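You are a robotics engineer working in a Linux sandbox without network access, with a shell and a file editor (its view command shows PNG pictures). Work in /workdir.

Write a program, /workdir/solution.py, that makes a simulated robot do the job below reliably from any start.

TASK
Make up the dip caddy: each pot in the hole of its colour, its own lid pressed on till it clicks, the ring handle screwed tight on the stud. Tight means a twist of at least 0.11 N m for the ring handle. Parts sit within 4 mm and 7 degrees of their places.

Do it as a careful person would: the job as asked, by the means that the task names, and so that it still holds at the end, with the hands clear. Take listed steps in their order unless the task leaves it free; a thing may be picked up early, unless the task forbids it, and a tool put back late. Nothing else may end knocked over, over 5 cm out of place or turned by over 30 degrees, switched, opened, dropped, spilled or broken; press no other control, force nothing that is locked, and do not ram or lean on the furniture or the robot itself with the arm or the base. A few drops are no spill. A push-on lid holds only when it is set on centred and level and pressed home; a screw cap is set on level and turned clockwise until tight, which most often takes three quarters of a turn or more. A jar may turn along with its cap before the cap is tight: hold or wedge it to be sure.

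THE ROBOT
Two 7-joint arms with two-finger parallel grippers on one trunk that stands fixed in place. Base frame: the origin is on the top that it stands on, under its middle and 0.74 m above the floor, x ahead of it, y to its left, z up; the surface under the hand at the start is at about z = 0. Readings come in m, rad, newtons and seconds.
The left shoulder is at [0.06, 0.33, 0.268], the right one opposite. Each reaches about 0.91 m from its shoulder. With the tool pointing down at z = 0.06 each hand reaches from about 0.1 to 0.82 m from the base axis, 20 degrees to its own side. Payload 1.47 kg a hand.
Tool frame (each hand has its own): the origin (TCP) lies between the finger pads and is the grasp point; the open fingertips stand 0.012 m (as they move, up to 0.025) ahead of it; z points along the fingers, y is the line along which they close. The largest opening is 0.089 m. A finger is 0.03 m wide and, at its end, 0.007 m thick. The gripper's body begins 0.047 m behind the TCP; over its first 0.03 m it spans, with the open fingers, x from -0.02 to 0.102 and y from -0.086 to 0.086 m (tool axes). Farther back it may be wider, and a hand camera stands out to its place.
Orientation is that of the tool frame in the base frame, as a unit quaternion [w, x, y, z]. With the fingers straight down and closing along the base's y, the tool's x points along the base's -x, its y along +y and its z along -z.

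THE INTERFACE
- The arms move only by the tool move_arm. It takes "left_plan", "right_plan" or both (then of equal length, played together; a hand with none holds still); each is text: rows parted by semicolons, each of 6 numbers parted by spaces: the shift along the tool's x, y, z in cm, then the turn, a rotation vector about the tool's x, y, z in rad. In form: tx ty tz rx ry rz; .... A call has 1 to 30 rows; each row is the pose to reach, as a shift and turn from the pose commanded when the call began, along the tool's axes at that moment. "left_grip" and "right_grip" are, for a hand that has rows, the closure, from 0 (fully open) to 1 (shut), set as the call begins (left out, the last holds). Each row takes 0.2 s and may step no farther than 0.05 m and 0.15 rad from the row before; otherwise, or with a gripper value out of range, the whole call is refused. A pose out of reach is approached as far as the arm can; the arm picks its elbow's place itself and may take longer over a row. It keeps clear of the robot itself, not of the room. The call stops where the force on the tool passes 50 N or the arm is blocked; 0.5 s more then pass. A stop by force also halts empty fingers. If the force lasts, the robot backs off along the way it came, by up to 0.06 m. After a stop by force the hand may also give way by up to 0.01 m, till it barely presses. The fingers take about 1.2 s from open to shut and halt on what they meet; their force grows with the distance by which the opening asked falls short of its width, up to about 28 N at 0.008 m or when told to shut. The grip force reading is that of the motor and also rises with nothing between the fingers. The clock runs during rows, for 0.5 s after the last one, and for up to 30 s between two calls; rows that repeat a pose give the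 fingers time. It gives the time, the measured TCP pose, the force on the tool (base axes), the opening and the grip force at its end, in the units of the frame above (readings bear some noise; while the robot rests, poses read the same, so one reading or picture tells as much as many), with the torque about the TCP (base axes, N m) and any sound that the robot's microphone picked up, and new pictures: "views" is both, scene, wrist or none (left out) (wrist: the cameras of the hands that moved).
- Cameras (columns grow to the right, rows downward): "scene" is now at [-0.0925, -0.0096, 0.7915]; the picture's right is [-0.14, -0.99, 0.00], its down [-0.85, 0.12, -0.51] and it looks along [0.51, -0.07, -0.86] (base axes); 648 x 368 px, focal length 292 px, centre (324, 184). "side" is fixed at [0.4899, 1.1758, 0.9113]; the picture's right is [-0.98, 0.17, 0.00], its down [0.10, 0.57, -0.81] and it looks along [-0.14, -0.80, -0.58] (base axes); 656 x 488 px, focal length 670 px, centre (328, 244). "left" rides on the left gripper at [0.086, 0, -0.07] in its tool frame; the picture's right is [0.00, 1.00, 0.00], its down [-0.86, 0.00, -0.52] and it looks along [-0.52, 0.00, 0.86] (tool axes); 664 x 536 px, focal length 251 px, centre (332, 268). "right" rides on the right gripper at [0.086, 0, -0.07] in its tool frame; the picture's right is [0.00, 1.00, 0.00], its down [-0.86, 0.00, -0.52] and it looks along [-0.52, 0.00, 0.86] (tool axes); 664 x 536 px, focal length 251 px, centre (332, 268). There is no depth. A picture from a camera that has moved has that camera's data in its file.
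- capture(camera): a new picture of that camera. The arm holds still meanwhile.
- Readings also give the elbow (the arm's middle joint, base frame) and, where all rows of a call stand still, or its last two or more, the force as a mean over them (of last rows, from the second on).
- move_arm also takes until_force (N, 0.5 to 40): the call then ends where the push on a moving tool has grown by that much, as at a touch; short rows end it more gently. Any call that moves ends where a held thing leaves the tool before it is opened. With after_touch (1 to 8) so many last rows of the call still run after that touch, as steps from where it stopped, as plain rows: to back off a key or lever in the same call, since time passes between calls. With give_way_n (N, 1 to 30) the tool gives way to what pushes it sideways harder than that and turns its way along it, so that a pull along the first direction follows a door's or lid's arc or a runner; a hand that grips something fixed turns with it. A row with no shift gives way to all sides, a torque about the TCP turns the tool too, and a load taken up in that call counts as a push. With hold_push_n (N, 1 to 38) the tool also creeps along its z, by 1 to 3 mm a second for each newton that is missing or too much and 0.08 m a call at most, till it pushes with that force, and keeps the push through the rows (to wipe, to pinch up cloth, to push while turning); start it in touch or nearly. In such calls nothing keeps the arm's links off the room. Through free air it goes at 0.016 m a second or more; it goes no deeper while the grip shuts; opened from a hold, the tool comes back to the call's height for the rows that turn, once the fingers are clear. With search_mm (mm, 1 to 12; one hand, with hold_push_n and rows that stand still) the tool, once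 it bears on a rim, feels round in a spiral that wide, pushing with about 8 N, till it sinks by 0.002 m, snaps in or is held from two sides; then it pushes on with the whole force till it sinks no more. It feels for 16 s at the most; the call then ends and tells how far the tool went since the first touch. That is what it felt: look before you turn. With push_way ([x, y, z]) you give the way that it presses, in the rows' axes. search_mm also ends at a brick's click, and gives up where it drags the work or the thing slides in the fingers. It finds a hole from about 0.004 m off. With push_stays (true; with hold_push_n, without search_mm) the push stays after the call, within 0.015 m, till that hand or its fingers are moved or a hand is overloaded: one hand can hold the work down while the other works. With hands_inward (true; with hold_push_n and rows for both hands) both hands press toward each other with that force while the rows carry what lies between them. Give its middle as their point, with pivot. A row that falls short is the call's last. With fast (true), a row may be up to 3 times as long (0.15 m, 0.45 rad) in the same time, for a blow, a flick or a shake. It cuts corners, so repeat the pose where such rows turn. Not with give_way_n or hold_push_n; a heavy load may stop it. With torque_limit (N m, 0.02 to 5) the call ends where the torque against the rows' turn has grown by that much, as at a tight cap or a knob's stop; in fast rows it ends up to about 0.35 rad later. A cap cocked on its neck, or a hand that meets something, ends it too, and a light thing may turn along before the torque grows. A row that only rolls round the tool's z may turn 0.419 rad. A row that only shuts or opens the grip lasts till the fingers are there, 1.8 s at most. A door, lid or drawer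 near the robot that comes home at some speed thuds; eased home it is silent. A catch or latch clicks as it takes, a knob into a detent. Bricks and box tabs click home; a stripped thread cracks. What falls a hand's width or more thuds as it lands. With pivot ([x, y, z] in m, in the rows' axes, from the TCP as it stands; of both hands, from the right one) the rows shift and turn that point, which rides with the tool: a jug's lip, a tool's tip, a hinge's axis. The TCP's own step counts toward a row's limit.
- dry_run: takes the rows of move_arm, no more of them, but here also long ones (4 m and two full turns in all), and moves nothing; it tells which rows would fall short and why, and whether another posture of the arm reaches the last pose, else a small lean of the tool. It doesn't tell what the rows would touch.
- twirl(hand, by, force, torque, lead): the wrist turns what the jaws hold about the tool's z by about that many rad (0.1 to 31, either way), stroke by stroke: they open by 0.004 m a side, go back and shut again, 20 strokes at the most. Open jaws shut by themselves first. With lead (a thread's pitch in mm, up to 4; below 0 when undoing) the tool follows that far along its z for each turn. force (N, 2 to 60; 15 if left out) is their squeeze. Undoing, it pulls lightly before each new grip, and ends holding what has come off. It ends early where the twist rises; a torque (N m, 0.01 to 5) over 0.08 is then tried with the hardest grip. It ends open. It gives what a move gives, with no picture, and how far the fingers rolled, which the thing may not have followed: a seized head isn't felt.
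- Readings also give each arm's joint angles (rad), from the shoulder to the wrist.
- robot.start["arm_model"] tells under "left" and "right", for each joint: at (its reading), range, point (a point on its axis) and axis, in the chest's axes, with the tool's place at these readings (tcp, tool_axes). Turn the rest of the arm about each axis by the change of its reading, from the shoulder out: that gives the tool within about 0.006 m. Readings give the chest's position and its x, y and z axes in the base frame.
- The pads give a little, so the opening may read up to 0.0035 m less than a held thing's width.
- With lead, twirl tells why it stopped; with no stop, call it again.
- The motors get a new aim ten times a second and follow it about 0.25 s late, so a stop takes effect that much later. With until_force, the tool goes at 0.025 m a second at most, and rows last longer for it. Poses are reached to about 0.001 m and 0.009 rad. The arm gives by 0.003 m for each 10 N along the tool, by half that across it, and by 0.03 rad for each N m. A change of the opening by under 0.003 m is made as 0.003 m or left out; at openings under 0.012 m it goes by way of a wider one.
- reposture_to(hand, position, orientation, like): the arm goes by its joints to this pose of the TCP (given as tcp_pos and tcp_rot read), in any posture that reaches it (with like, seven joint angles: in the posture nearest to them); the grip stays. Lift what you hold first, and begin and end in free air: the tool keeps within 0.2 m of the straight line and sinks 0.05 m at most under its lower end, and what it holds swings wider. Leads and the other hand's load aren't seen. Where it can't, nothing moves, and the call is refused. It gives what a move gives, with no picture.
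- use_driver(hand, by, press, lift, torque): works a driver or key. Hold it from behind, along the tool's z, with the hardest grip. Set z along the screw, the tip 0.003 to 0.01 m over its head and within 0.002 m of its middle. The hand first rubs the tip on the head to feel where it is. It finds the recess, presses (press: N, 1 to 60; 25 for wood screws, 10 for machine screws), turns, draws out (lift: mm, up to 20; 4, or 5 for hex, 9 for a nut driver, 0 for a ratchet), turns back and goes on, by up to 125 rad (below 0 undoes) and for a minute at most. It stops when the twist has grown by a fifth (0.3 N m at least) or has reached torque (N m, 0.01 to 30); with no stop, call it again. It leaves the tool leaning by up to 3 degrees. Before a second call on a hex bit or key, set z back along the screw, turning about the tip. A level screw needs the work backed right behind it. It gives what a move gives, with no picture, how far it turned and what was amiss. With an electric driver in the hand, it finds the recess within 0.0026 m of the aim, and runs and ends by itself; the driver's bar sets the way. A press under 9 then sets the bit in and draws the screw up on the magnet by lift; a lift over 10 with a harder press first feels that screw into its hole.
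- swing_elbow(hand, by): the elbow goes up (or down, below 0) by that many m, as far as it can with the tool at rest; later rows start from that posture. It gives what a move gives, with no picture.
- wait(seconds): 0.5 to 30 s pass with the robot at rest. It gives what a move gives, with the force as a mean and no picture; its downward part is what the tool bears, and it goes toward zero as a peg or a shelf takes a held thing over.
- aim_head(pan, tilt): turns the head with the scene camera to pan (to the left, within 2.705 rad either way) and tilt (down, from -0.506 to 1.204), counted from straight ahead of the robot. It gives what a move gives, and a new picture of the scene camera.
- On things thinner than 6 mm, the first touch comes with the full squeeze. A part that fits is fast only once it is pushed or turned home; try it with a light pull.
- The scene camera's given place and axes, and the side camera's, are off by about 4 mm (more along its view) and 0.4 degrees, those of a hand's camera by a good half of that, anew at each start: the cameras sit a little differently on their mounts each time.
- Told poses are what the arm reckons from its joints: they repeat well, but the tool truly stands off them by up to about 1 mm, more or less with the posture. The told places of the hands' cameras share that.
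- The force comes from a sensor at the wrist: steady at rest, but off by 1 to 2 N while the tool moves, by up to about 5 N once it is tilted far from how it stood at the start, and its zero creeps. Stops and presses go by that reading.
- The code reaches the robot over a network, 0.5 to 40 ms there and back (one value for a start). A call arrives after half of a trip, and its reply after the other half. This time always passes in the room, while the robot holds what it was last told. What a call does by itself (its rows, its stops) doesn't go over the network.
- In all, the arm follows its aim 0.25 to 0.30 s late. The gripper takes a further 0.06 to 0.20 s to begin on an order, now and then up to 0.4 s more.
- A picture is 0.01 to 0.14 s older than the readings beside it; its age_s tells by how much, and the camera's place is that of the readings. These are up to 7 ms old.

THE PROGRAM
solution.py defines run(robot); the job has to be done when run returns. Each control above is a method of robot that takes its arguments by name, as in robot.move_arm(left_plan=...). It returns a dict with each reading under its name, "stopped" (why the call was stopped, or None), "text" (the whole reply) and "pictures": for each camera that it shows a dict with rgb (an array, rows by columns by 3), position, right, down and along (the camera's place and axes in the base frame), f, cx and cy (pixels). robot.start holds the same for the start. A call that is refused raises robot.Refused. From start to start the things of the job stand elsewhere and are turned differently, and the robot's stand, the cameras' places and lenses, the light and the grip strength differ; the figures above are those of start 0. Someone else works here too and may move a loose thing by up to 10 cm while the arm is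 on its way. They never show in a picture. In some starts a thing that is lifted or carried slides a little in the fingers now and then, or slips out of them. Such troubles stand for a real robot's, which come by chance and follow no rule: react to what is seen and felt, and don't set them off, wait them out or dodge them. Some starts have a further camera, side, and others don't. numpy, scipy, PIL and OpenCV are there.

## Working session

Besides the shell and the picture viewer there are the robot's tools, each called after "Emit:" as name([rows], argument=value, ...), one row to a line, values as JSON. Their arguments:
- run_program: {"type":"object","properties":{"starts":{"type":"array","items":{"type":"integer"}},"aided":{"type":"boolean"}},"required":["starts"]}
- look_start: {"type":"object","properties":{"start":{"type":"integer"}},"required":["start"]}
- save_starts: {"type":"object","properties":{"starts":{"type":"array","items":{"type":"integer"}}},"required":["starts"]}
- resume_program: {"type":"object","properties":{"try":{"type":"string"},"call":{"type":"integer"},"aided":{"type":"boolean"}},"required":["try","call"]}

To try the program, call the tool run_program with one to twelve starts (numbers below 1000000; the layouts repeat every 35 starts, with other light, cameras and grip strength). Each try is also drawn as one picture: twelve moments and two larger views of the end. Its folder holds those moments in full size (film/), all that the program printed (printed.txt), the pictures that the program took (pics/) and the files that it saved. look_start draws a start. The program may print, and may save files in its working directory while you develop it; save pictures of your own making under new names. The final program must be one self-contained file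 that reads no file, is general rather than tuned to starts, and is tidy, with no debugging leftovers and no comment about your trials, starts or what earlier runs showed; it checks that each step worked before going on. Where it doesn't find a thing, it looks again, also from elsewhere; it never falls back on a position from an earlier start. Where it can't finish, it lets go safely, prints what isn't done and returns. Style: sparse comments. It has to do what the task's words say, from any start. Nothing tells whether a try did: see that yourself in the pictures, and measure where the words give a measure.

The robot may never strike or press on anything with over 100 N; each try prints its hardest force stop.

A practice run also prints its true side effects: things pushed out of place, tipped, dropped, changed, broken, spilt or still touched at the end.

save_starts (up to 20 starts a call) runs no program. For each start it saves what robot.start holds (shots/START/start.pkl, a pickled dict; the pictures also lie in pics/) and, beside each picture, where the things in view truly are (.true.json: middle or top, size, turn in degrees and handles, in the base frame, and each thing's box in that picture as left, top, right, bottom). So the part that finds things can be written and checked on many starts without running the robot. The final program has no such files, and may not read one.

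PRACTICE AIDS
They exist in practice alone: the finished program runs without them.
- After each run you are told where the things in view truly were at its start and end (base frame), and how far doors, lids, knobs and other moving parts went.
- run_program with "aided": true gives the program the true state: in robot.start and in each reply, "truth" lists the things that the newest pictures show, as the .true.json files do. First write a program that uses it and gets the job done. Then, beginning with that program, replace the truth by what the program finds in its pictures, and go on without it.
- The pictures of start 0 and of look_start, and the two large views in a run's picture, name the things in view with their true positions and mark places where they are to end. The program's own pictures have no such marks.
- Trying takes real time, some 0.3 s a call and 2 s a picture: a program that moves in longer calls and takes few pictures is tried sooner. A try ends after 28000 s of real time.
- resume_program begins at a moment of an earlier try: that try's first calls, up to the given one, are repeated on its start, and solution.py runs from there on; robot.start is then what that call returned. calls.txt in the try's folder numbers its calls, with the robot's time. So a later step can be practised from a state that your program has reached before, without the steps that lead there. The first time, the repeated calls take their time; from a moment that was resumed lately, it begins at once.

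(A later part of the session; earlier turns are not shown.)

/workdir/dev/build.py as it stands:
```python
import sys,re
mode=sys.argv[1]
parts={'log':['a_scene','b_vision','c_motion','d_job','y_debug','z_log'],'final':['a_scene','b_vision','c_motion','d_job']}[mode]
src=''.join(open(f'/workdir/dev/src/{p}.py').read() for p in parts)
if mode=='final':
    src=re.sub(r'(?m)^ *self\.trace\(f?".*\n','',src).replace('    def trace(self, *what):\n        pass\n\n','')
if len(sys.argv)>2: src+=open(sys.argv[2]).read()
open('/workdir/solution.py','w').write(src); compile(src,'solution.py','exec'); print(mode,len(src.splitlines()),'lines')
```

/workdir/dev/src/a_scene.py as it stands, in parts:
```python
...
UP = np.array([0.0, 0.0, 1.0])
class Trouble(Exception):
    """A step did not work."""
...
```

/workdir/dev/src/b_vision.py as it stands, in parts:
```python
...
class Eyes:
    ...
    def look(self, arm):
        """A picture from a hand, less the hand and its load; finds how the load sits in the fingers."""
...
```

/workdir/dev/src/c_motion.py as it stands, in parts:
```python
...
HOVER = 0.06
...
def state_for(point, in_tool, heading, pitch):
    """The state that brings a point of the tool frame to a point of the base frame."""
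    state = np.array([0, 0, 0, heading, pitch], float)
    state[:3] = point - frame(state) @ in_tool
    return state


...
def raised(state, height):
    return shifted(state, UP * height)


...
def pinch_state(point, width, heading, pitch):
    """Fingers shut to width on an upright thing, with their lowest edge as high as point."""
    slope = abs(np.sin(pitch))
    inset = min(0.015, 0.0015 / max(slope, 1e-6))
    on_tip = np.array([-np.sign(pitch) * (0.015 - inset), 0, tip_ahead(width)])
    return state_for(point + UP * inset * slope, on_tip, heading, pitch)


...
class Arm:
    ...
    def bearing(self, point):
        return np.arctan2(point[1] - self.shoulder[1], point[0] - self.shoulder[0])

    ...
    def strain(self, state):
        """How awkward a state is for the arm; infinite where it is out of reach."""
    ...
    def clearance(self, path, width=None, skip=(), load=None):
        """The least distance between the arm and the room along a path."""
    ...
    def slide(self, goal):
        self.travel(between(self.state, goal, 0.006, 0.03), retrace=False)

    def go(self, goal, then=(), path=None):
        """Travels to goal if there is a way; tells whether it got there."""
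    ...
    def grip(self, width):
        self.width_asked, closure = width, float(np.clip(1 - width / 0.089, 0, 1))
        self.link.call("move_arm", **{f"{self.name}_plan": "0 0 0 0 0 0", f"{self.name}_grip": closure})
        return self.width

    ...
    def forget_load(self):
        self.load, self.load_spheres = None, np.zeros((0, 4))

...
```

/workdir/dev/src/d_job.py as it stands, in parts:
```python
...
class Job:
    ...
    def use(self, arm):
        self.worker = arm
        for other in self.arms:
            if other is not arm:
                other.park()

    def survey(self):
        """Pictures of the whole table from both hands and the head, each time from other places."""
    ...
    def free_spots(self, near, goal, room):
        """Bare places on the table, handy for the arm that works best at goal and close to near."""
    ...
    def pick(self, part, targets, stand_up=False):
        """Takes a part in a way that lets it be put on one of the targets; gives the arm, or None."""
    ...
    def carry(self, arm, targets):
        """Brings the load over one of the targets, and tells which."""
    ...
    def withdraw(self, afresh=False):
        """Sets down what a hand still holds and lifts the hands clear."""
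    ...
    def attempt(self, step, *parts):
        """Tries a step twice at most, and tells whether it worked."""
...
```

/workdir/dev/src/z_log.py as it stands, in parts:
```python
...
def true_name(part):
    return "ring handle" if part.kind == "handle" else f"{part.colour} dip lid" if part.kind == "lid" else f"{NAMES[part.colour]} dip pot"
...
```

View /workdir/dev/m.jpg

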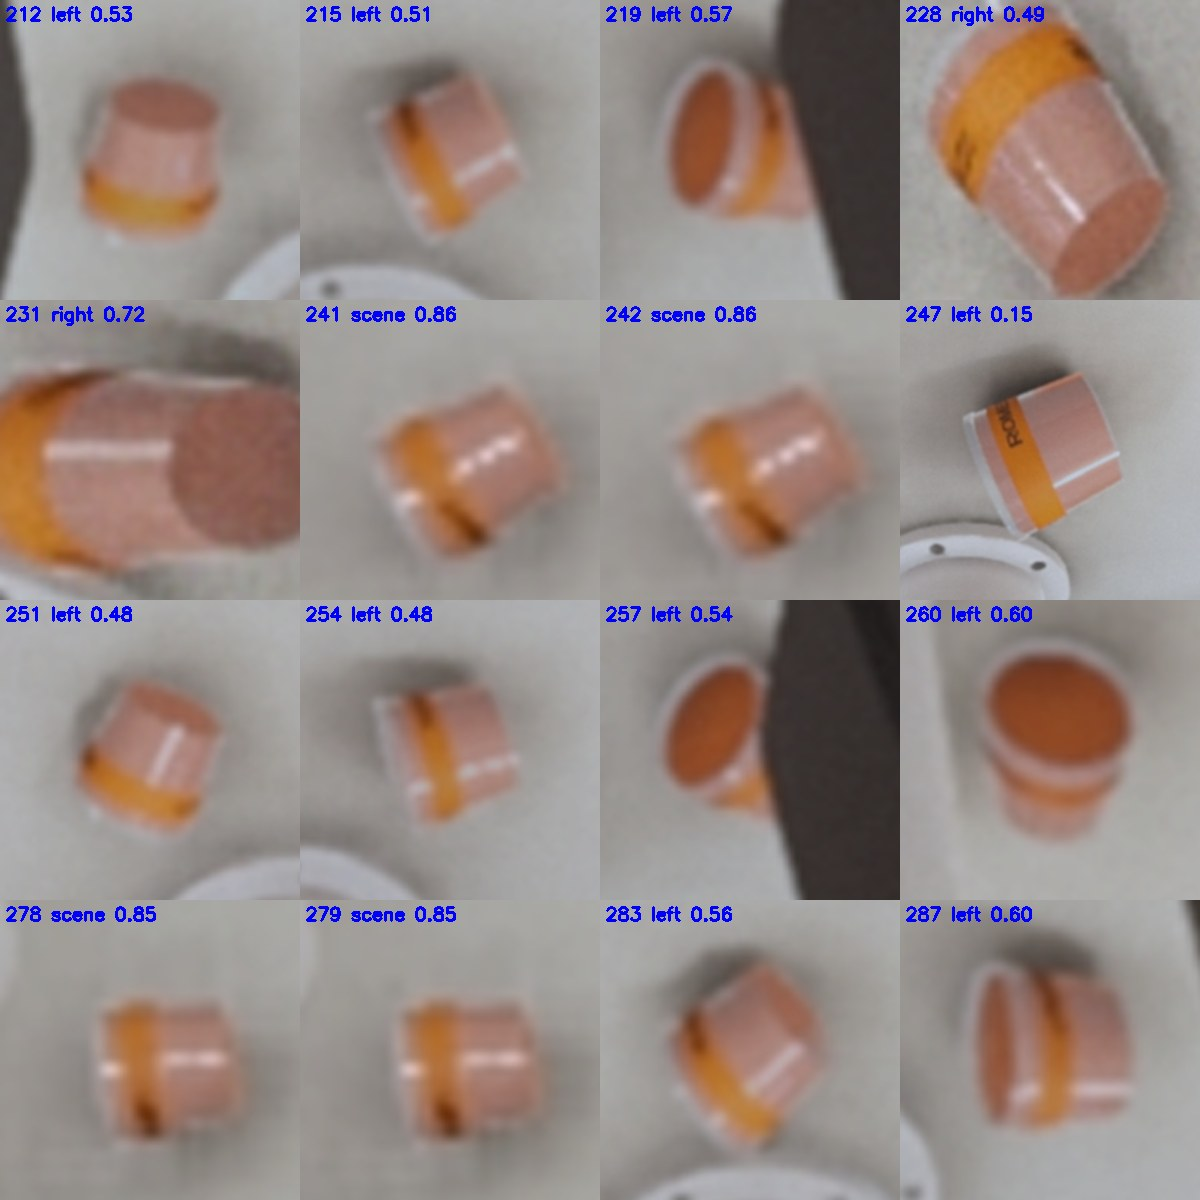

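```bash
cd /workdir && cat > /tmp/tip.py <<'E'


def tip(job, pot, rng):
    spots = [(spot, None) for spot in job.free_spots(pot.foot, pot.foot, 0.07)]
    arm = job.pick(pot, spots)
    if arm is None: raise Trouble("no pick")
    try:
        spot = job.carry(arm, spots)
        for _ in range(30):
            goal = state_for(spot + 0.03 * UP, arm.load_foot, arm.bearing(spot) + rng.uniform(-1.6, 1.6), arm.load_pitch + 1.05)
            if arm.clearance(goal) > 0.002 and arm.go(goal): break
    finally:
        if arm.load:
            arm.forget_load(); arm.grip(0.08); arm.slide(raised(arm.state, 0.08)); pot.foot = spot.copy()
def close(job, pot, rng):
    part = pot
    c = np.array(TRUTH[true_name(pot)]["centre"])
    arm = min(job.arms, key=lambda arm: arm.strain(np.r_[c[:2], 0.1, arm.bearing(c), 0]))
    job.use(arm)
    for pitch in (0, 0.84, -0.2):
        for _ in range(20):
            goal = raised(pinch_state(np.r_[c[:2], 0.006], 0.048, arm.bearing(c) + rng.uniform(-2, 2), pitch), HOVER)
            if np.isfinite(arm.strain(goal)) and arm.clearance(goal) > 0.01 and arm.go(goal):
                job.eyes.look(arm); break
Job.tip, Job.close = tip, close
def run(robot):
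    job = Job(robot); rng = np.random.default_rng(1)
    job.attempt(job.get_bearings)
    for pot in job.scene.pots.values():
        try: job.withdraw(); job.tip(pot, rng)
        except Trouble as t: dbg("TROUBLE", t)
    dbg("TIPPED", job.link.readings["clock"])
    job.withdraw(True)
    for _ in range(2): job.survey()
    for pot in job.scene.pots.values():
        c = TRUTH[true_name(pot)]; pot.foot = np.r_[c["centre"][:2], 0.008]; dbg(pot, c)
    for pot in job.scene.pots.values():
        try: job.close(pot, rng)
        except Trouble as t: dbg("TROUBLE", t)
E
python3 dev/build.py log /tmp/tip.py
```

```text
log 1852 lines
```

Emit:
run_program(starts=[140,141,144,146], aided=true)

```text
start 140: the program ran to its end; ended at 380 s after 268 calls; force stops 0; side effects: none; picture: runs/039_start140/film.png
truly, at the start (base frame, m): black dip caddy middle [0.29, -0.05, 0.019], turned -90.0 degrees; garlic dip pot middle [0.493, 0.364, 0.02], turned -133.0 degrees; hot dip pot middle [0.246, 0.131, 0.02], turned -5.0 degrees; herb dip pot middle [0.416, 0.229, 0.02], turned 37.0 degrees; almond dip pot middle [0.419, 0.155, 0.02], turned -90.0 degrees; gravy dip pot middle [0.322, 0.138, 0.02], turned -97.0 degrees; mustard dip pot middle [0.436, -0.002, 0.02], turned -149.0 degrees; white dip lid middle [0.417, -0.314, 0.005], turned 17.0 degrees; red dip lid middle [0.564, -0.33, 0.005], turned 120.0 degrees; green dip lid middle [0.241, -0.273, 0.005], turned 9.0 degrees; orange dip lid middle [0.21, -0.441, 0.005], turned 49.0 degrees; brown dip lid middle [0.452, -0.45, 0.005], turned 14.0 degrees; yellow dip lid middle [0.434, -0.137, 0.005], turned -4.0 degrees; ring handle middle [0.323, -0.28, 0.01], turned 3.0 degrees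; leaflet middle [0.591, -0.021, 0.133], turned -93.0 degrees
truly, at the end (base frame, m): black dip caddy middle [0.29, -0.05, 0.019], turned -90.0 degrees; hot dip pot middle [0.192, 0.16, 0.02], turned -5.0 degrees; herb dip pot middle [0.326, 0.256, 0.02], turned 5.0 degrees; almond dip pot middle [0.415, 0.234, 0.02], turned -20.0 degrees; mustard dip pot middle [0.348, 0.135, 0.02], turned -124.0 degrees; white dip lid middle [0.417, -0.314, 0.005], turned 17.0 degrees; red dip lid middle [0.564, -0.33, 0.005], turned 120.0 degrees; green dip lid middle [0.241, -0.273, 0.005], turned 9.0 degrees; orange dip lid middle [0.21, -0.441, 0.005], turned 49.0 degrees; brown dip lid middle [0.452, -0.45, 0.005], turned 14.0 degrees; yellow dip lid middle [0.434, -0.137, 0.005], turned -4.0 degrees; ring handle middle [0.323, -0.28, 0.01], turned 3.0 degrees; leaflet middle [0.591, -0.021, 0.133], turned -93.0 degrees

start 141: the program ran to its end; ended at 389 s after 277 calls; force stops 0; side effects: none; picture: runs/039_start141/film.png
truly, at the start (base frame, m): black dip caddy middle [0.351, -0.124, 0.019], turned 93.0 degrees; garlic dip pot middle [0.296, 0.17, 0.02], turned 9.0 degrees; hot dip pot middle [0.319, 0.08, 0.02], turned -108.0 degrees; herb dip pot middle [0.454, 0.282, 0.02], turned 64.0 degrees; almond dip pot middle [0.174, 0.281, 0.02], turned -70.0 degrees; gravy dip pot middle [0.176, 0.156, 0.02], turned -133.0 degrees; mustard dip pot middle [0.398, 0.191, 0.02], turned -125.0 degrees; white dip lid middle [0.409, -0.401, 0.005], turned 126.0 degrees; red dip lid middle [0.202, -0.328, 0.005], turned -58.0 degrees; green dip lid middle [0.141, 0.031, 0.005], turned 147.0 degrees; orange dip lid middle [0.465, -0.559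, 0.005], turned 179.0 degrees; brown dip lid middle [0.152, -0.142, 0.005], turned -44.0 degrees; yellow dip lid middle [0.611, -0.311, 0.005], turned -31.0 degrees; ring handle middle [0.322, -0.501, 0.01], turned 177.0 degrees; leaflet middle [0.58, -0.002, 0.133], turned -95.0 degrees
truly, at the end (base frame, m): black dip caddy middle [0.351, -0.124, 0.019], turned 93.0 degrees; garlic dip pot middle [0.29, 0.297, 0.022], turned 28.0 degrees; hot dip pot middle [0.304, 0.171, 0.02], turned -26.0 degrees; herb dip pot middle [0.351, 0.327, 0.02], turned -26.0 degrees; almond dip pot middle [0.246, 0.066, 0.02], turned -14.0 degrees; gravy dip pot middle [0.355, 0.114, 0.02], turned -120.0 degrees; mustard dip pot middle [0.445, 0.319, 0.02], turned -126.0 degrees; white dip lid middle [0.409, -0.401, 0.005], turned 126.0 degrees; red dip lid middle [0.202, -0.328, 0.005], turned -58.0 degrees; green dip lid middle [0.141, 0.031, 0.005], turned 147.0 degrees; orange dip lid middle [0.465, -0.559, 0.005], turned 179.0 degrees; brown dip lid middle [0.152, -0.142, 0.005], turned -44.0 degrees; yellow dip lid middle [0.611, -0.311, 0.005], turned -31.0 degrees; leaflet middle [0.58, -0.002, 0.133], turned -95.0 degrees

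start 144: the program ran to its end; ended at 393 s after 276 calls; force stops 0; side effects: none; picture: runs/039_start144/film.png
truly, at the start (base frame, m): black dip caddy middle [0.28, -0.051, 0.019], turned -176.0 degrees; garlic dip pot middle [0.283, 0.199, 0.02], turned -161.0 degrees; hot dip pot middle [0.401, 0.206, 0.02], turned 146.0 degrees; herb dip pot middle [0.413, 0.286, 0.02], turned -163.0 degrees; almond dip pot middle [0.312, 0.3, 0.02], turned -45.0 degrees; gravy dip pot middle [0.034, 0.191, 0.02], turned -17.0 degrees; mustard dip pot middle [0.496, 0.253, 0.02], turned 40.0 degrees; white dip lid middle [0.563, -0.307, 0.005], turned -173.0 degrees; red dip lid middle [0.432, -0.509, 0.005], turned -46.0 degrees; green dip lid middle [0.182, -0.229, 0.005], turned 56.0 degrees; orange dip lid middle [0.268, -0.438, 0.005], turned 36.0 degrees; brown dip lid middle [0.267, -0.245, 0.005], turned -4.0 degrees; yellow dip lid middle [0.033, -0.219, 0.005], turned 24.0 degrees; ring handle middle [0.348, -0.352, 0.01], turned 92.0 degrees; leaflet middle [0.597, -0.03, 0.133], turned -93.0 degrees
truly, at the end (base frame, m): black dip caddy middle [0.28, -0.051, 0.019], turned -176.0 degrees; garlic dip pot middle [0.26, 0.131, 0.02], turned 98.0 degrees; hot dip pot middle [0.29, 0.193, 0.02], turned -153.0 degrees; herb dip pot middle [0.343, 0.222, 0.02], turned -164.0 degrees; almond dip pot middle [0.318, 0.398, 0.02], turned -66.0 degrees; gravy dip pot middle [0.322, 0.093, 0.02], turned -96.0 degrees; mustard dip pot middle [0.5, 0.354, 0.02], turned 124.0 degrees; white dip lid middle [0.563, -0.307, 0.005], turned -173.0 degrees; red dip lid middle [0.432, -0.509, 0.005], turned -46.0 degrees; green dip lid middle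 [0.182, -0.229, 0.005], turned 56.0 degrees; orange dip lid middle [0.268, -0.438, 0.005], turned 36.0 degrees; brown dip lid middle [0.267, -0.245, 0.005], turned -4.0 degrees; yellow dip lid middle [0.033, -0.219, 0.005], turned 24.0 degrees; ring handle middle [0.348, -0.352, 0.01], turned 92.0 degrees; leaflet middle [0.597, -0.03, 0.133], turned -93.0 degrees

start 146: the program ran to its end; ended at 392 s after 272 calls; force stops 0; side effects: none; picture: runs/039_start146/film.png
truly, at the start (base frame, m): black dip caddy middle [0.246, -0.151, 0.019], turned 179.0 degrees; garlic dip pot middle [0.544, 0.081, 0.02], turned 101.0 degrees; hot dip pot middle [0.214, -0.007, 0.02], turned 98.0 degrees; herb dip pot middle [0.231, 0.099, 0.02], turned -105.0 degrees; almond dip pot middle [0.101, 0.032, 0.02], turned 145.0 degrees; gravy dip pot middle [0.383, 0.064, 0.02], turned 10.0 degrees; mustard dip pot middle [0.461, 0.206, 0.02], turned -155.0 degrees; white dip lid middle [0.344, -0.321, 0.005], turned 139.0 degrees; red dip lid middle [0.329, -0.422, 0.005], turned 31.0 degrees; green dip lid middle [0.226, -0.322, 0.005], turned 14.0 degrees; orange dip lid middle [0.495, -0.517, 0.005], turned -47.0 degrees; brown dip lid middle [0.133, -0.436, 0.005], turned -34.0 degrees; yellow dip lid middle [0.335, -0.549, 0.005], turned 64.0 degrees; ring handle middle [0.46, -0.657, 0.01], turned 41.0 degrees; leaflet middle [0.603, -0.211, 0.133], turned -90.0 degrees
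truly, at the end (base frame, m): black dip caddy middle [0.246, -0.151, 0.019], turned 179.0 degrees; garlic dip pot middle [0.542, 0.195, 0.02], turned 40.0 degrees; hot dip pot middle [0.312, 0.015, 0.02], turned -173.0 degrees; herb dip pot middle [0.327, 0.221, 0.022], turned -3.0 degrees; almond dip pot middle [0.241, 0.133, 0.02], turned -115.0 degrees; gravy dip pot middle [0.341, 0.145, 0.02], turned -14.0 degrees; mustard dip pot middle [0.456, 0.122, 0.02], turned -160.0 degrees; white dip lid middle [0.344, -0.321, 0.005], turned 139.0 degrees; red dip lid middle [0.329, -0.422, 0.005], turned 31.0 degrees; green dip lid middle [0.226, -0.322, 0.005], turned 14.0 degrees; orange dip lid middle [0.495, -0.517, 0.005], turned -47.0 degrees; brown dip lid middle [0.133, -0.436, 0.005], turned -34.0 degrees; yellow dip lid middle [0.335, -0.549, 0.005], turned 64.0 degrees; ring handle middle [0.46, -0.657, 0.01], turned 41.0 degrees; leaflet middle [0.603, -0.211, 0.133], turned -90.0 degrees
```

```bash
cd /workdir && python3 dev/build.py log; for d in runs/039_*; do echo $d; grep "TROUBLE\|TIPPED\|^the" $d/log.txt | cut -c1-170; done
```

```text
log 1813 lines
runs/039_start140
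TROUBLE the red pot is not where it was
TIPPED 224.1
the white pot {'name': 'garlic dip pot', 'centre': [0.401, 0.337, 0.02], 'size': [0.049, 0.049, 0.04], 'yaw': -62.0, 'tilt': 0, 'foot_top_z': [0.0, 0.04]}
the red pot {'name': 'hot dip pot', 'centre': [0.192, 0.16, 0.02], 'size': [0.049, 0.049, 0.04], 'yaw': -5.0, 'tilt': 0, 'foot_top_z': [0.0, 0.04]}
the green pot {'name': 'herb dip pot', 'centre': [0.326, 0.256, 0.02], 'size': [0.049, 0.049, 0.04], 'yaw': 5.0, 'tilt': 0, 'foot_top_z': [0.0, 0.04]}
the orange pot {'name': 'almond dip pot', 'centre': [0.415, 0.234, 0.02], 'size': [0.049, 0.049, 0.04], 'yaw': -20.0, 'tilt': 0, 'foot_top_z': [0.0, 0.04]}
the brown pot {'name': 'gravy dip pot', 'centre': [0.483, 0.325, 0.02], 'size': [0.049, 0.049, 0.04], 'yaw': -104.0, 'tilt': 0, 'foot_top_z': [0.0, 0.04]}
the yellow pot {'name': 'mustard dip pot', 'centre': [0.348, 0.135, 0.02], 'size': [0.049, 0.049, 0.04], 'yaw': -124.0, 'tilt': 0, 'foot_top_z': [0.0, 0.04]}
runs/039_start141
TROUBLE the white pot slipped out of the fingers
TIPPED 231.3
the white pot {'name': 'garlic dip pot', 'centre': [0.29, 0.297, 0.022], 'size': [0.049, 0.049, 0.04], 'yaw': 28.0, 'tilt': 82, 'foot_top_z': [-0.007, 0.051]}
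the red pot {'name': 'hot dip pot', 'centre': [0.304, 0.171, 0.02], 'size': [0.049, 0.049, 0.04], 'yaw': -26.0, 'tilt': 0, 'foot_top_z': [0.0, 0.04]}
the green pot {'name': 'herb dip pot', 'centre': [0.351, 0.327, 0.02], 'size': [0.049, 0.049, 0.04], 'yaw': -26.0, 'tilt': 0, 'foot_top_z': [0.0, 0.04]}
the orange pot {'name': 'almond dip pot', 'centre': [0.246, 0.066, 0.02], 'size': [0.049, 0.049, 0.04], 'yaw': -14.0, 'tilt': 0, 'foot_top_z': [0.0, 0.04]}
the brown pot {'name': 'gravy dip pot', 'centre': [0.355, 0.114, 0.02], 'size': [0.049, 0.049, 0.04], 'yaw': -120.0, 'tilt': 0, 'foot_top_z': [0.0, 0.04]}
the yellow pot {'name': 'mustard dip pot', 'centre': [0.445, 0.319, 0.02], 'size': [0.049, 0.049, 0.04], 'yaw': -126.0, 'tilt': 0, 'foot_top_z': [0.0, 0.04]}
runs/039_start144
TROUBLE the fingers did not shut on the green pot
TIPPED 251.1
the white pot {'name': 'garlic dip pot', 'centre': [0.26, 0.131, 0.02], 'size': [0.049, 0.049, 0.04], 'yaw': 98.0, 'tilt': 0, 'foot_top_z': [0.0, 0.04]}
the red pot {'name': 'hot dip pot', 'centre': [0.29, 0.193, 0.02], 'size': [0.049, 0.049, 0.04], 'yaw': -153.0, 'tilt': 0, 'foot_top_z': [0.0, 0.04]}
the green pot {'name': 'herb dip pot', 'centre': [0.343, 0.222, 0.02], 'size': [0.049, 0.049, 0.04], 'yaw': -164.0, 'tilt': 0, 'foot_top_z': [0.0, 0.04]}
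the orange pot {'name': 'almond dip pot', 'centre': [0.318, 0.398, 0.02], 'size': [0.049, 0.049, 0.04], 'yaw': -66.0, 'tilt': 0, 'foot_top_z': [0.0, 0.04]}
the brown pot {'name': 'gravy dip pot', 'centre': [0.322, 0.093, 0.02], 'size': [0.049, 0.049, 0.04], 'yaw': -96.0, 'tilt': 0, 'foot_top_z': [0.0, 0.04]}
the yellow pot {'name': 'mustard dip pot', 'centre': [0.5, 0.354, 0.02], 'size': [0.049, 0.049, 0.04], 'yaw': 124.0, 'tilt': 0, 'foot_top_z': [0.0, 0.04]}
runs/039_start146
TROUBLE the green pot slipped out of the fingers
TIPPED 243.7
the white pot {'name': 'garlic dip pot', 'centre': [0.542, 0.195, 0.02], 'size': [0.049, 0.049, 0.04], 'yaw': 40.0, 'tilt': 0, 'foot_top_z': [0.0, 0.04]}
the red pot {'name': 'hot dip pot', 'centre': [0.312, 0.015, 0.02], 'size': [0.049, 0.049, 0.04], 'yaw': -173.0, 'tilt': 0, 'foot_top_z': [0.0, 0.04]}
the green pot {'name': 'herb dip pot', 'centre': [0.327, 0.221, 0.022], 'size': [0.049, 0.049, 0.04], 'yaw': -3.0, 'tilt': 82, 'foot_top_z': [-0.011, 0.055]}
the orange pot {'name': 'almond dip pot', 'centre': [0.241, 0.133, 0.02], 'size': [0.049, 0.049, 0.04], 'yaw': -115.0, 'tilt': 0, 'foot_top_z': [0.0, 0.04]}
the brown pot {'name': 'gravy dip pot', 'centre': [0.341, 0.145, 0.02], 'size': [0.049, 0.049, 0.04], 'yaw': -14.0, 'tilt': 0, 'foot_top_z': [0.0, 0.04]}
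the yellow pot {'name': 'mustard dip pot', 'centre': [0.456, 0.122, 0.02], 'size': [0.049, 0.049, 0.04], 'yaw': -160.0, 'tilt': 0, 'foot_top_z': [0.0, 0.04]}
```

Emit:
run_program(starts=[1009], aided=true)

```text
start 1009: the program ran to its end; ended at 729 s after 1197 calls; force stops 0; side effects: none; picture: runs/040_start1009/film.png
truly, at the start (base frame, m): black dip caddy middle [0.242, -0.028, 0.019], turned 91.0 degrees; garlic dip pot middle [0.036, 0.174, 0.02], turned 104.0 degrees; hot dip pot middle [0.119, 0.193, 0.02], turned -157.0 degrees; herb dip pot middle [0.346, 0.403, 0.02], turned -158.0 degrees; almond dip pot middle [0.32, 0.255, 0.02], turned -24.0 degrees; gravy dip pot middle [0.22, 0.217, 0.02], turned -173.0 degrees; mustard dip pot middle [0.513, 0.223, 0.02], turned 15.0 degrees; white dip lid middle [0.207, -0.446, 0.005], turned -62.0 degrees; red dip lid middle [0.3, -0.32, 0.005], turned -71.0 degrees; green dip lid middle [0.202, -0.342, 0.005], turned 142.0 degrees; orange dip lid middle [0.391, -0.338, 0.005], turned -38.0 degrees; brown dip lid middle [0.354, -0.219, 0.005], turned 34.0 degrees; yellow dip lid middle [0.015, -0.197, 0.005], turned -29.0 degrees; ring handle middle [0.394, -0.467, 0.01], turned 80.0 degrees; leaflet middle [0.539, -0.045, 0.133], turned -93.0 degrees
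truly, at the end (base frame, m): black dip caddy middle [0.242, -0.028, 0.019], turned 91.0 degrees; garlic dip pot middle [0.201, -0.109, 0.026], turned 144.0 degrees; hot dip pot middle [0.198, -0.03, 0.026], turned -157.0 degrees; herb dip pot middle [0.197, 0.049, 0.026], turned 122.0 degrees; almond dip pot middle [0.287, -0.105, 0.026], turned -64.0 degrees; gravy dip pot middle [0.286, -0.027, 0.026], turned 167.0 degrees; mustard dip pot middle [0.284, 0.053, 0.026], turned -105.0 degrees; white dip lid middle [0.201, -0.109, 0.044], turned 38.0 degrees; red dip lid middle [0.198, -0.03, 0.044], turned -32.0 degrees; green dip lid middle [0.197, 0.049, 0.044], turned -158.0 degrees; orange dip lid middle [0.287, -0.105, 0.044], turned 2.0 degrees; brown dip lid middle [0.286, -0.027, 0.044], turned 34.0 degrees; yellow dip lid middle [0.015, -0.197, 0.005], turned -29.0 degrees; ring handle middle [0.242, -0.028, 0.088], turned -88.0 degrees
Not done: the yellow lid
```

```bash
cd /workdir; ls runs | tail -30; ls runs/040_start1009; wc -l dev/src/*.py; tail -60 runs/040_start1009/log.txt
```

```text
036_start139
036_start140
036_start141
036_start142
036_start143
036_start144
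036_start145
036_start146
036_start147
037_start137
037_start139
037_start140
037_start144
038_start1000
038_start1001
038_start1002
038_start1003
038_start1004
038_start1005
038_start1006
038_start1007
038_start1008
038_start1009
038_start1010
038_start1011
039_start140
039_start141
039_start144
039_start146
040_start1009
calls.txt
dry.txt
film
film.png
log.txt
meta.jsonl
moves.txt
pics
printed.txt
solution.py
states
  195 dev/src/a_scene.py
  609 dev/src/b_vision.py
  343 dev/src/c_motion.py
  527 dev/src/d_job.py
   60 dev/src/x_truth.py
   51 dev/src/y_debug.py
   88 dev/src/z_log.py
 1873 total
   caddy [-0.5  0.4 -3.3] err [-0.5  0.7]
   392 lid down 0.0001 F [-0.3  0.1  1. ] M [-0.02 -0.06  0.  ]
   caddy [-0.6  0.3 -1.7] err [-0.7  0.7]
   find the orange lid True [ 0.2866 -0.1052  0.041 ] moved [-0.2  0.1  0. ] err [ 0.6 -0.2  0. ] tilt 0
   402 press touch 0.0000 F [-0.4  0.   0.7] M [-0.02 -0.04 -0.01]
   404 pressed -0.0018 F [-4.  -1.8 16.4] M [-0.1  0.1  0. ]
   find the brown lid True [ 0.3544 -0.2189  0.    ] moved [-0.1 -0.4  0. ] err [0.4 0.1 0. ] tilt 0
417 took the brown lid right r 0.31 twist 24 pitch 0 w 0.0545 dry 67 real 381
   load the brown lid moved [ 0.6  0.5 -0.2] err [ 0.4 -0.1  0.6] tilt 1
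   caddy [-0.4  0.1 -0. ] err [-0.4  0.4]
   425 lid down -0.0003 F [0.2 0.1 0.4] M [-0.01  0.03 -0.01]
   caddy [-0.5  0.  -0. ] err [-0.5  0.4]
   find the brown lid True [ 0.2871 -0.0264  0.041 ] moved [-0.3  0.9 -0. ] err [ 0.1  0.6 -0. ] tilt 0
   434 press touch -0.0000 F [-0.2 -0.2  0.5] M [ 0.01 -0.01 -0.01]
   437 pressed -0.0019 F [-2.7 -2.1 19.6] M [-0.1   0.13 -0.01]
   BLOCKED 499 the right hand did not get there: it fell short goal r 0.14 b 109 z 0.09 tw -34 p -24
TROUBLE 499 s: no hand can take the yellow lid
TROUBLE 510 s: the right arm finds no way out to its side
TROUBLE 510 s: the right arm finds no way out to its side
TROUBLE 510 s: the right arm finds no way out to its side
TROUBLE 510 s: the right arm finds no way out to its side
TROUBLE 510 s: the right arm finds no way out to its side
   find the ring handle True [ 0.332  -0.4561  0.0158] moved [ 0.4  2.2 -0. ] err [-0.4  0.1  0. ] tilt 97
569 took the ring handle right r 0.36 twist 193 pitch 48 w 0.008 dry 877 real 738
   load the ring handle moved [-0.7 -0.   1.7] err [-2.8  2.2 -1.2] tilt 0
   find the ring handle True [ 0.3039  0.1901 -0.    ] moved [ 2.9 -1.8 -0. ] err [ 0.9  0.1 -0. ] tilt 0
601 took the ring handle right r 0.57 twist -15 pitch 0 w 0.0055 dry 880 real 765
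   load the ring handle moved [-0.2 -0.1  0. ] err [ 0.3  0.8 -0.4] tilt 0
   load the ring handle moved [0. 0. 0.] err [-0.2 -0.3 -0.5] tilt 0
   caddy [-0.1  0.1 -0.4] err [-0.1  0.4]
   610 handle felt 0.0006 F [0.2 0.4 0.4] M [-0.08  0.05  0.  ]
   618 handle down -0.0008 F [ 0.4  2.1 -2.2] M [-0.1   0.    0.01]
   627 stroke 2.14 None -0.0014 F [-1.  -1.   3.3] M [-0.1  -0.15  0.03]
   639 stroke 5.29 None -0.0007 F [-1.4 -5.1  6.9] M [-0.07  0.05  0.03]
   652 stroke 8.43 None -0.0002 F [ 0.1 -1.2  3.7] M [-0.15 -0.09  0.02]
   664 stroke 11.58 None -0.0013 F [ 2.7 -1.9  4.9] M [-0.16 -0.14  0.02]
   677 stroke 14.71 None -0.0004 F [ 2.3 -1.5  4.4] M [-0.14 -0.12  0.02]
   690 stroke 17.85 None -0.0007 F [-0.8 -1.3  2.9] M [-0.12 -0.14  0.02]
   699 stroke 18.62 stopped in row 7 (right hand): the torque grew by the amount asked; the commanded pose is now the measured one -0.0010 F [-0.1 -0.1  0.7] M [-0.06  0.04 -0.12]
   700 tighten 0.1100 F [0.3 0.2 0.3] M [-0.06  0.06  0.11]
   701 tighten 0.1200 F [0.2 0.3 0.2] M [-0.07  0.04  0.12]
   702 tighten 0.1600 F [0.4 0.3 0.2] M [-0.06  0.06  0.16]
   703 tighten 0.1400 F [0.5 0.4 0.3] M [-0.08  0.09  0.14]
   704 tighten 0.1600 F [0.5 0.3 0.3] M [-0.06  0.08  0.16]
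   705 tighten 0.1700 F [0.4 0.3 0.3] M [-0.07  0.07  0.17]
   706 tighten 0.1500 F [0.5 0.5 0.2] M [-0.08  0.08  0.15]
   707 tighten 0.1800 F [0.7 0.2 0.4] M [-0.03  0.12  0.18]
   708 tighten 0.1700 F [0.7 0.4 0.5] M [-0.07  0.12  0.17]
   709 tighten 0.1600 F [0.4 0.3 0.3] M [-0.07  0.06  0.16]
   710 tighten 0.1900 F [0.7 0.3 0.3] M [-0.06  0.1   0.19]
   710 tighten 0.1800 F [0.7 0.2 0.4] M [-0.06  0.1   0.18]
   712 tighten 0.1800 F [0.7 0.3 0.2] M [-0.07  0.09  0.18]
   712 tighten 0.1900 F [0.6 0.2 0.2] M [-0.06  0.07  0.19]
   713 tighten 0.1700 F [0.7 0.4 0.2] M [-0.1   0.09  0.17]
   714 tighten 0.1800 F [ 0.8  0.3 -0.1] M [-0.06  0.09  0.18]
   715 tighten 0.1900 F [0.8 0.4 0.2] M [-0.08  0.1   0.19]
   716 tighten 0.1700 F [0.6 0.2 0.3] M [-0.04  0.07  0.17]
   717 tighten 0.1900 F [0.6 0.4 0.2] M [-0.1   0.08  0.19]
   718 tighten 0.2000 F [0.5 0.4 0.2] M [-0.09  0.07  0.2 ]
   719 tighten 0.4000 F [0.7 0.4 0.3] M [-0.1   0.05  0.4 ]
```

```bash
cd /workdir; cat dev/src/a_scene.py
```

```text
"""Make up the dip caddy: pots into their holes, lids pressed on, the ring handle screwed tight."""
import contextlib
import copy
import itertools
from dataclasses import dataclass, field, replace

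import cv2
import numpy as np
from scipy import ndimage
from scipy.optimize import linear_sum_assignment
from scipy.spatial.transform import Rotation

COLOURS = ("white", "red", "green", "orange", "brown", "yellow")

# Sizes of the parts, m.
POT_R, POT_H, DIP_R, DIP_H = 0.0245, 0.040, 0.0227, 0.0378
POT_EDGES = [(0.0195, -0.0005), (0.0219, 0.0205), (0.0231, 0.0311)]  # radius, height: the base and the label's edges
LID_R, LID_H, LID_EDGE = 0.0277, 0.010, 0.0083
CADDY_HALF, CADDY_TOP, HOLE_FLOOR = np.array([0.092, 0.128]), 0.0243, 0.006
HOLES = np.array([(x, y) for x in (0.044, -0.044) for y in (0.08, 0.0, -0.08)])
HOLE_R, COLLAR_R = 0.0234, 0.0306
LID_RESTING, LID_HOME = 0.041, 0.039
STUD_R, STUD_TOP, KNOB_RESTING = 0.0045, 0.037, 0.029
KNOB_R, KNOB_H, SHAFT_R = 0.0158, 0.0163, 0.003
RING_R, WIRE_R, RING_AT, HANDLE_H, HANDLE_DROOP = 0.0215, 0.0027, 0.101, 0.126, np.radians(7)
LEAFLET_HALF, LEAFLET_H, LEAFLET_LEAN = np.array([0.097, 0.21]), 0.265, np.radians(63)

SHOULDERS = {"left": np.array([0.06, 0.33, 0.268]), "right": np.array([0.06, -0.33, 0.268])}
UP = np.array([0.0, 0.0, 1.0])


class Trouble(Exception):
    """A step did not work."""


class Blocked(Trouble):
    """An arm did not get where it was sent."""


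class Moved(Trouble):
    """A part is not where it was seen."""


def unit(angle):
    return np.stack([np.cos(angle), np.sin(angle), np.zeros_like(angle)], -1)


def wrap(angle):
    return (angle + np.pi) % (2 * np.pi) - np.pi


def turned(xy, angle):
    c, s = np.cos(angle), np.sin(angle)
    return np.asarray(xy) @ np.array([[c, s], [-s, c]])


def to_world(pose, xy, z):
    """Points given in the frame of a thing at pose (x, y, yaw)."""
    flat = turned(xy, pose[2]) + pose[:2]
    return np.concatenate([flat, np.broadcast_to(z, flat.shape[:-1])[..., None]], -1)


def to_local(pose, points):
    return turned(np.asarray(points)[..., :2] - pose[:2], -pose[2])


def cylinder_gap(points, centre, radius, top):
    aside = np.hypot(points[..., 0] - centre[0], points[..., 1] - centre[1]) - radius
    return np.maximum(aside, points[..., 2] - top)


def box_gap(points, pose, half, top):
    aside = np.abs(to_local(pose, points)) - half
    flat = np.linalg.norm(np.maximum(aside, 0), axis=-1) + np.minimum(aside.max(-1), 0)
    return np.maximum(flat, points[..., 2] - top)


def rod_gap(points, start, end, radius):
    way = np.subtract(end, start)
    share = np.clip((points - start) @ way / (way @ way), 0, 1)
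    return np.linalg.norm(points - start - share[..., None] * way, axis=-1) - radius


@dataclass(eq=False)
class Part:
    """A pot, a lid or the handle. Its foot is the middle of its underside."""
    kind: str
    colour: str = "ring"
    foot: np.ndarray = None
    yaw: float = 0.0
    lying: bool = False
    done: bool = False
    missed_at: list = field(default_factory=list)

    def __str__(self):
        return f"the {self.colour} {self.kind}"

    @property
    def radius(self):
        return {"pot": POT_R, "lid": LID_R, "handle": KNOB_R}[self.kind]

    @property
    def height(self):
        return {"pot": POT_H, "lid": LID_H, "handle": HANDLE_H}[self.kind]

    @property
    def axis(self):
        if not self.lying:
            return UP
        return unit(self.yaw) * np.cos(HANDLE_DROOP) - UP * np.sin(HANDLE_DROOP)

    @property
    def section(self):
        """Two directions across the axis; the first is level."""
        level = unit(self.yaw + np.pi / 2)
        return np.array([level, np.cross(self.axis, level)])

    def spheres(self):
        """The room that the part needs while carried, as rows of x, y, z, radius; it may slide down in the fingers."""
        if self.kind == "handle":
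            along = np.array([0.01, 0.04, 0.06, RING_AT])
            return np.c_[self.foot + along[:, None] * self.axis, [0.017, 0.005, 0.005, 0.025]]
        rim = self.foot - 0.008 * UP + self.radius * unit(np.linspace(0, 2 * np.pi, 12, endpoint=False))
        return np.c_[rim, np.zeros(len(rim))]

    def solid(self):
        """The corners of a prism round the part."""
        rim = unit(np.linspace(0, 2 * np.pi, 16, endpoint=False))[:, :2] @ self.section
        top = max(self.radius, RING_R + WIRE_R) * rim + self.height * self.axis
        return self.foot + np.vstack([self.radius * rim, top])

    def gap(self, points):
        if self.lying:
            return rod_gap(points, self.foot + 0.01 * self.axis, self.foot + RING_AT * self.axis, 0.025)
        radius = max(self.radius, 0.025 if self.kind == "handle" else 0)
        return cylinder_gap(points, self.foot, radius, self.foot[2] + self.height)


class Scene:
    """Where the things are, as far as they have been seen."""

    def __init__(self):
        self.pots = {colour: Part("pot", colour) for colour in COLOURS}
        self.lids = {colour: Part("lid", colour) for colour in COLOURS}
        self.handle = Part("handle", lying=True)
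        self.parts = [*self.pots.values(), *self.lids.values(), self.handle]
        self.caddy = None
        self.holes = {}
        self.leaflet = None

    def set_caddy(self, pose):
        for part in self.parts:
            if part.foot is not None and self.on_caddy(part.foot):
                part.foot = to_world(pose, to_local(self.caddy, part.foot), part.foot[2])
        self.caddy = pose

    def hole(self, colour):
        return to_world(self.caddy, self.holes[colour], HOLE_FLOOR)

    def on_caddy(self, points):
        return (np.abs(to_local(self.caddy, points)) < CADDY_HALF).all(-1)

    def in_place(self, part):
        """Whether a pot stands in its hole, a lid lies over it, or the handle is on the stud."""
        place = self.caddy if part.kind == "handle" else self.hole(part.colour)
        return part.foot is not None and np.linalg.norm((part.foot - place)[:2]) < 0.0055

    def furniture_gap(self, points):
        """Distance to the leaflet and to the wall behind it, less a margin."""
        if self.leaflet is None:
            return np.maximum(0.36 - points[..., 0], points[..., 2] - LEAFLET_H)
        ahead = to_local(self.leaflet, points)[..., 0] + LEAFLET_HALF[0]
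        face = points[..., 2] * np.cos(LEAFLET_LEAN) - ahead * np.sin(LEAFLET_LEAN)
        leaflet = np.maximum(box_gap(points, self.leaflet, LEAFLET_HALF, LEAFLET_H), face) - 0.008
        return np.minimum(leaflet, self.leaflet[0] + LEAFLET_HALF[0] + 0.01 - points[..., 0])

    @staticmethod
    def robot_gap(points):
        """Distance to the arms' columns and the head's mast."""
        gaps = [cylinder_gap(points, (0.005, 0), 0.052, 0.08),
                box_gap(points, np.array([-0.015, 0, 0]), (0.09, 0.025), 0.11),
                rod_gap(points, (0, 0, 0.1), (-0.12, 0, 0.75), 0.022)]
        for shoulder in SHOULDERS.values():
            gaps += [cylinder_gap(points, shoulder, 0.063, 0.012), cylinder_gap(points, shoulder, 0.047, 0.32),
                     box_gap(points, np.array([shoulder[0] - 0.06, shoulder[1], 0]), (0.035, 0.028), 0.06)]
        return np.min(gaps, 0)

    def gap(self, points, skip=()):
        """Distance from each point to the nearest thing other than the table."""
        gaps = [self.furniture_gap(points), self.robot_gap(points)]
        if self.caddy is not None:
            gaps += [box_gap(points, self.caddy, CADDY_HALF, CADDY_TOP),
                     cylinder_gap(points, self.caddy, STUD_R, STUD_TOP)]
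        gaps += [part.gap(points) for part in self.parts if part.foot is not None and part not in skip]
        return np.min(gaps, 0)
```

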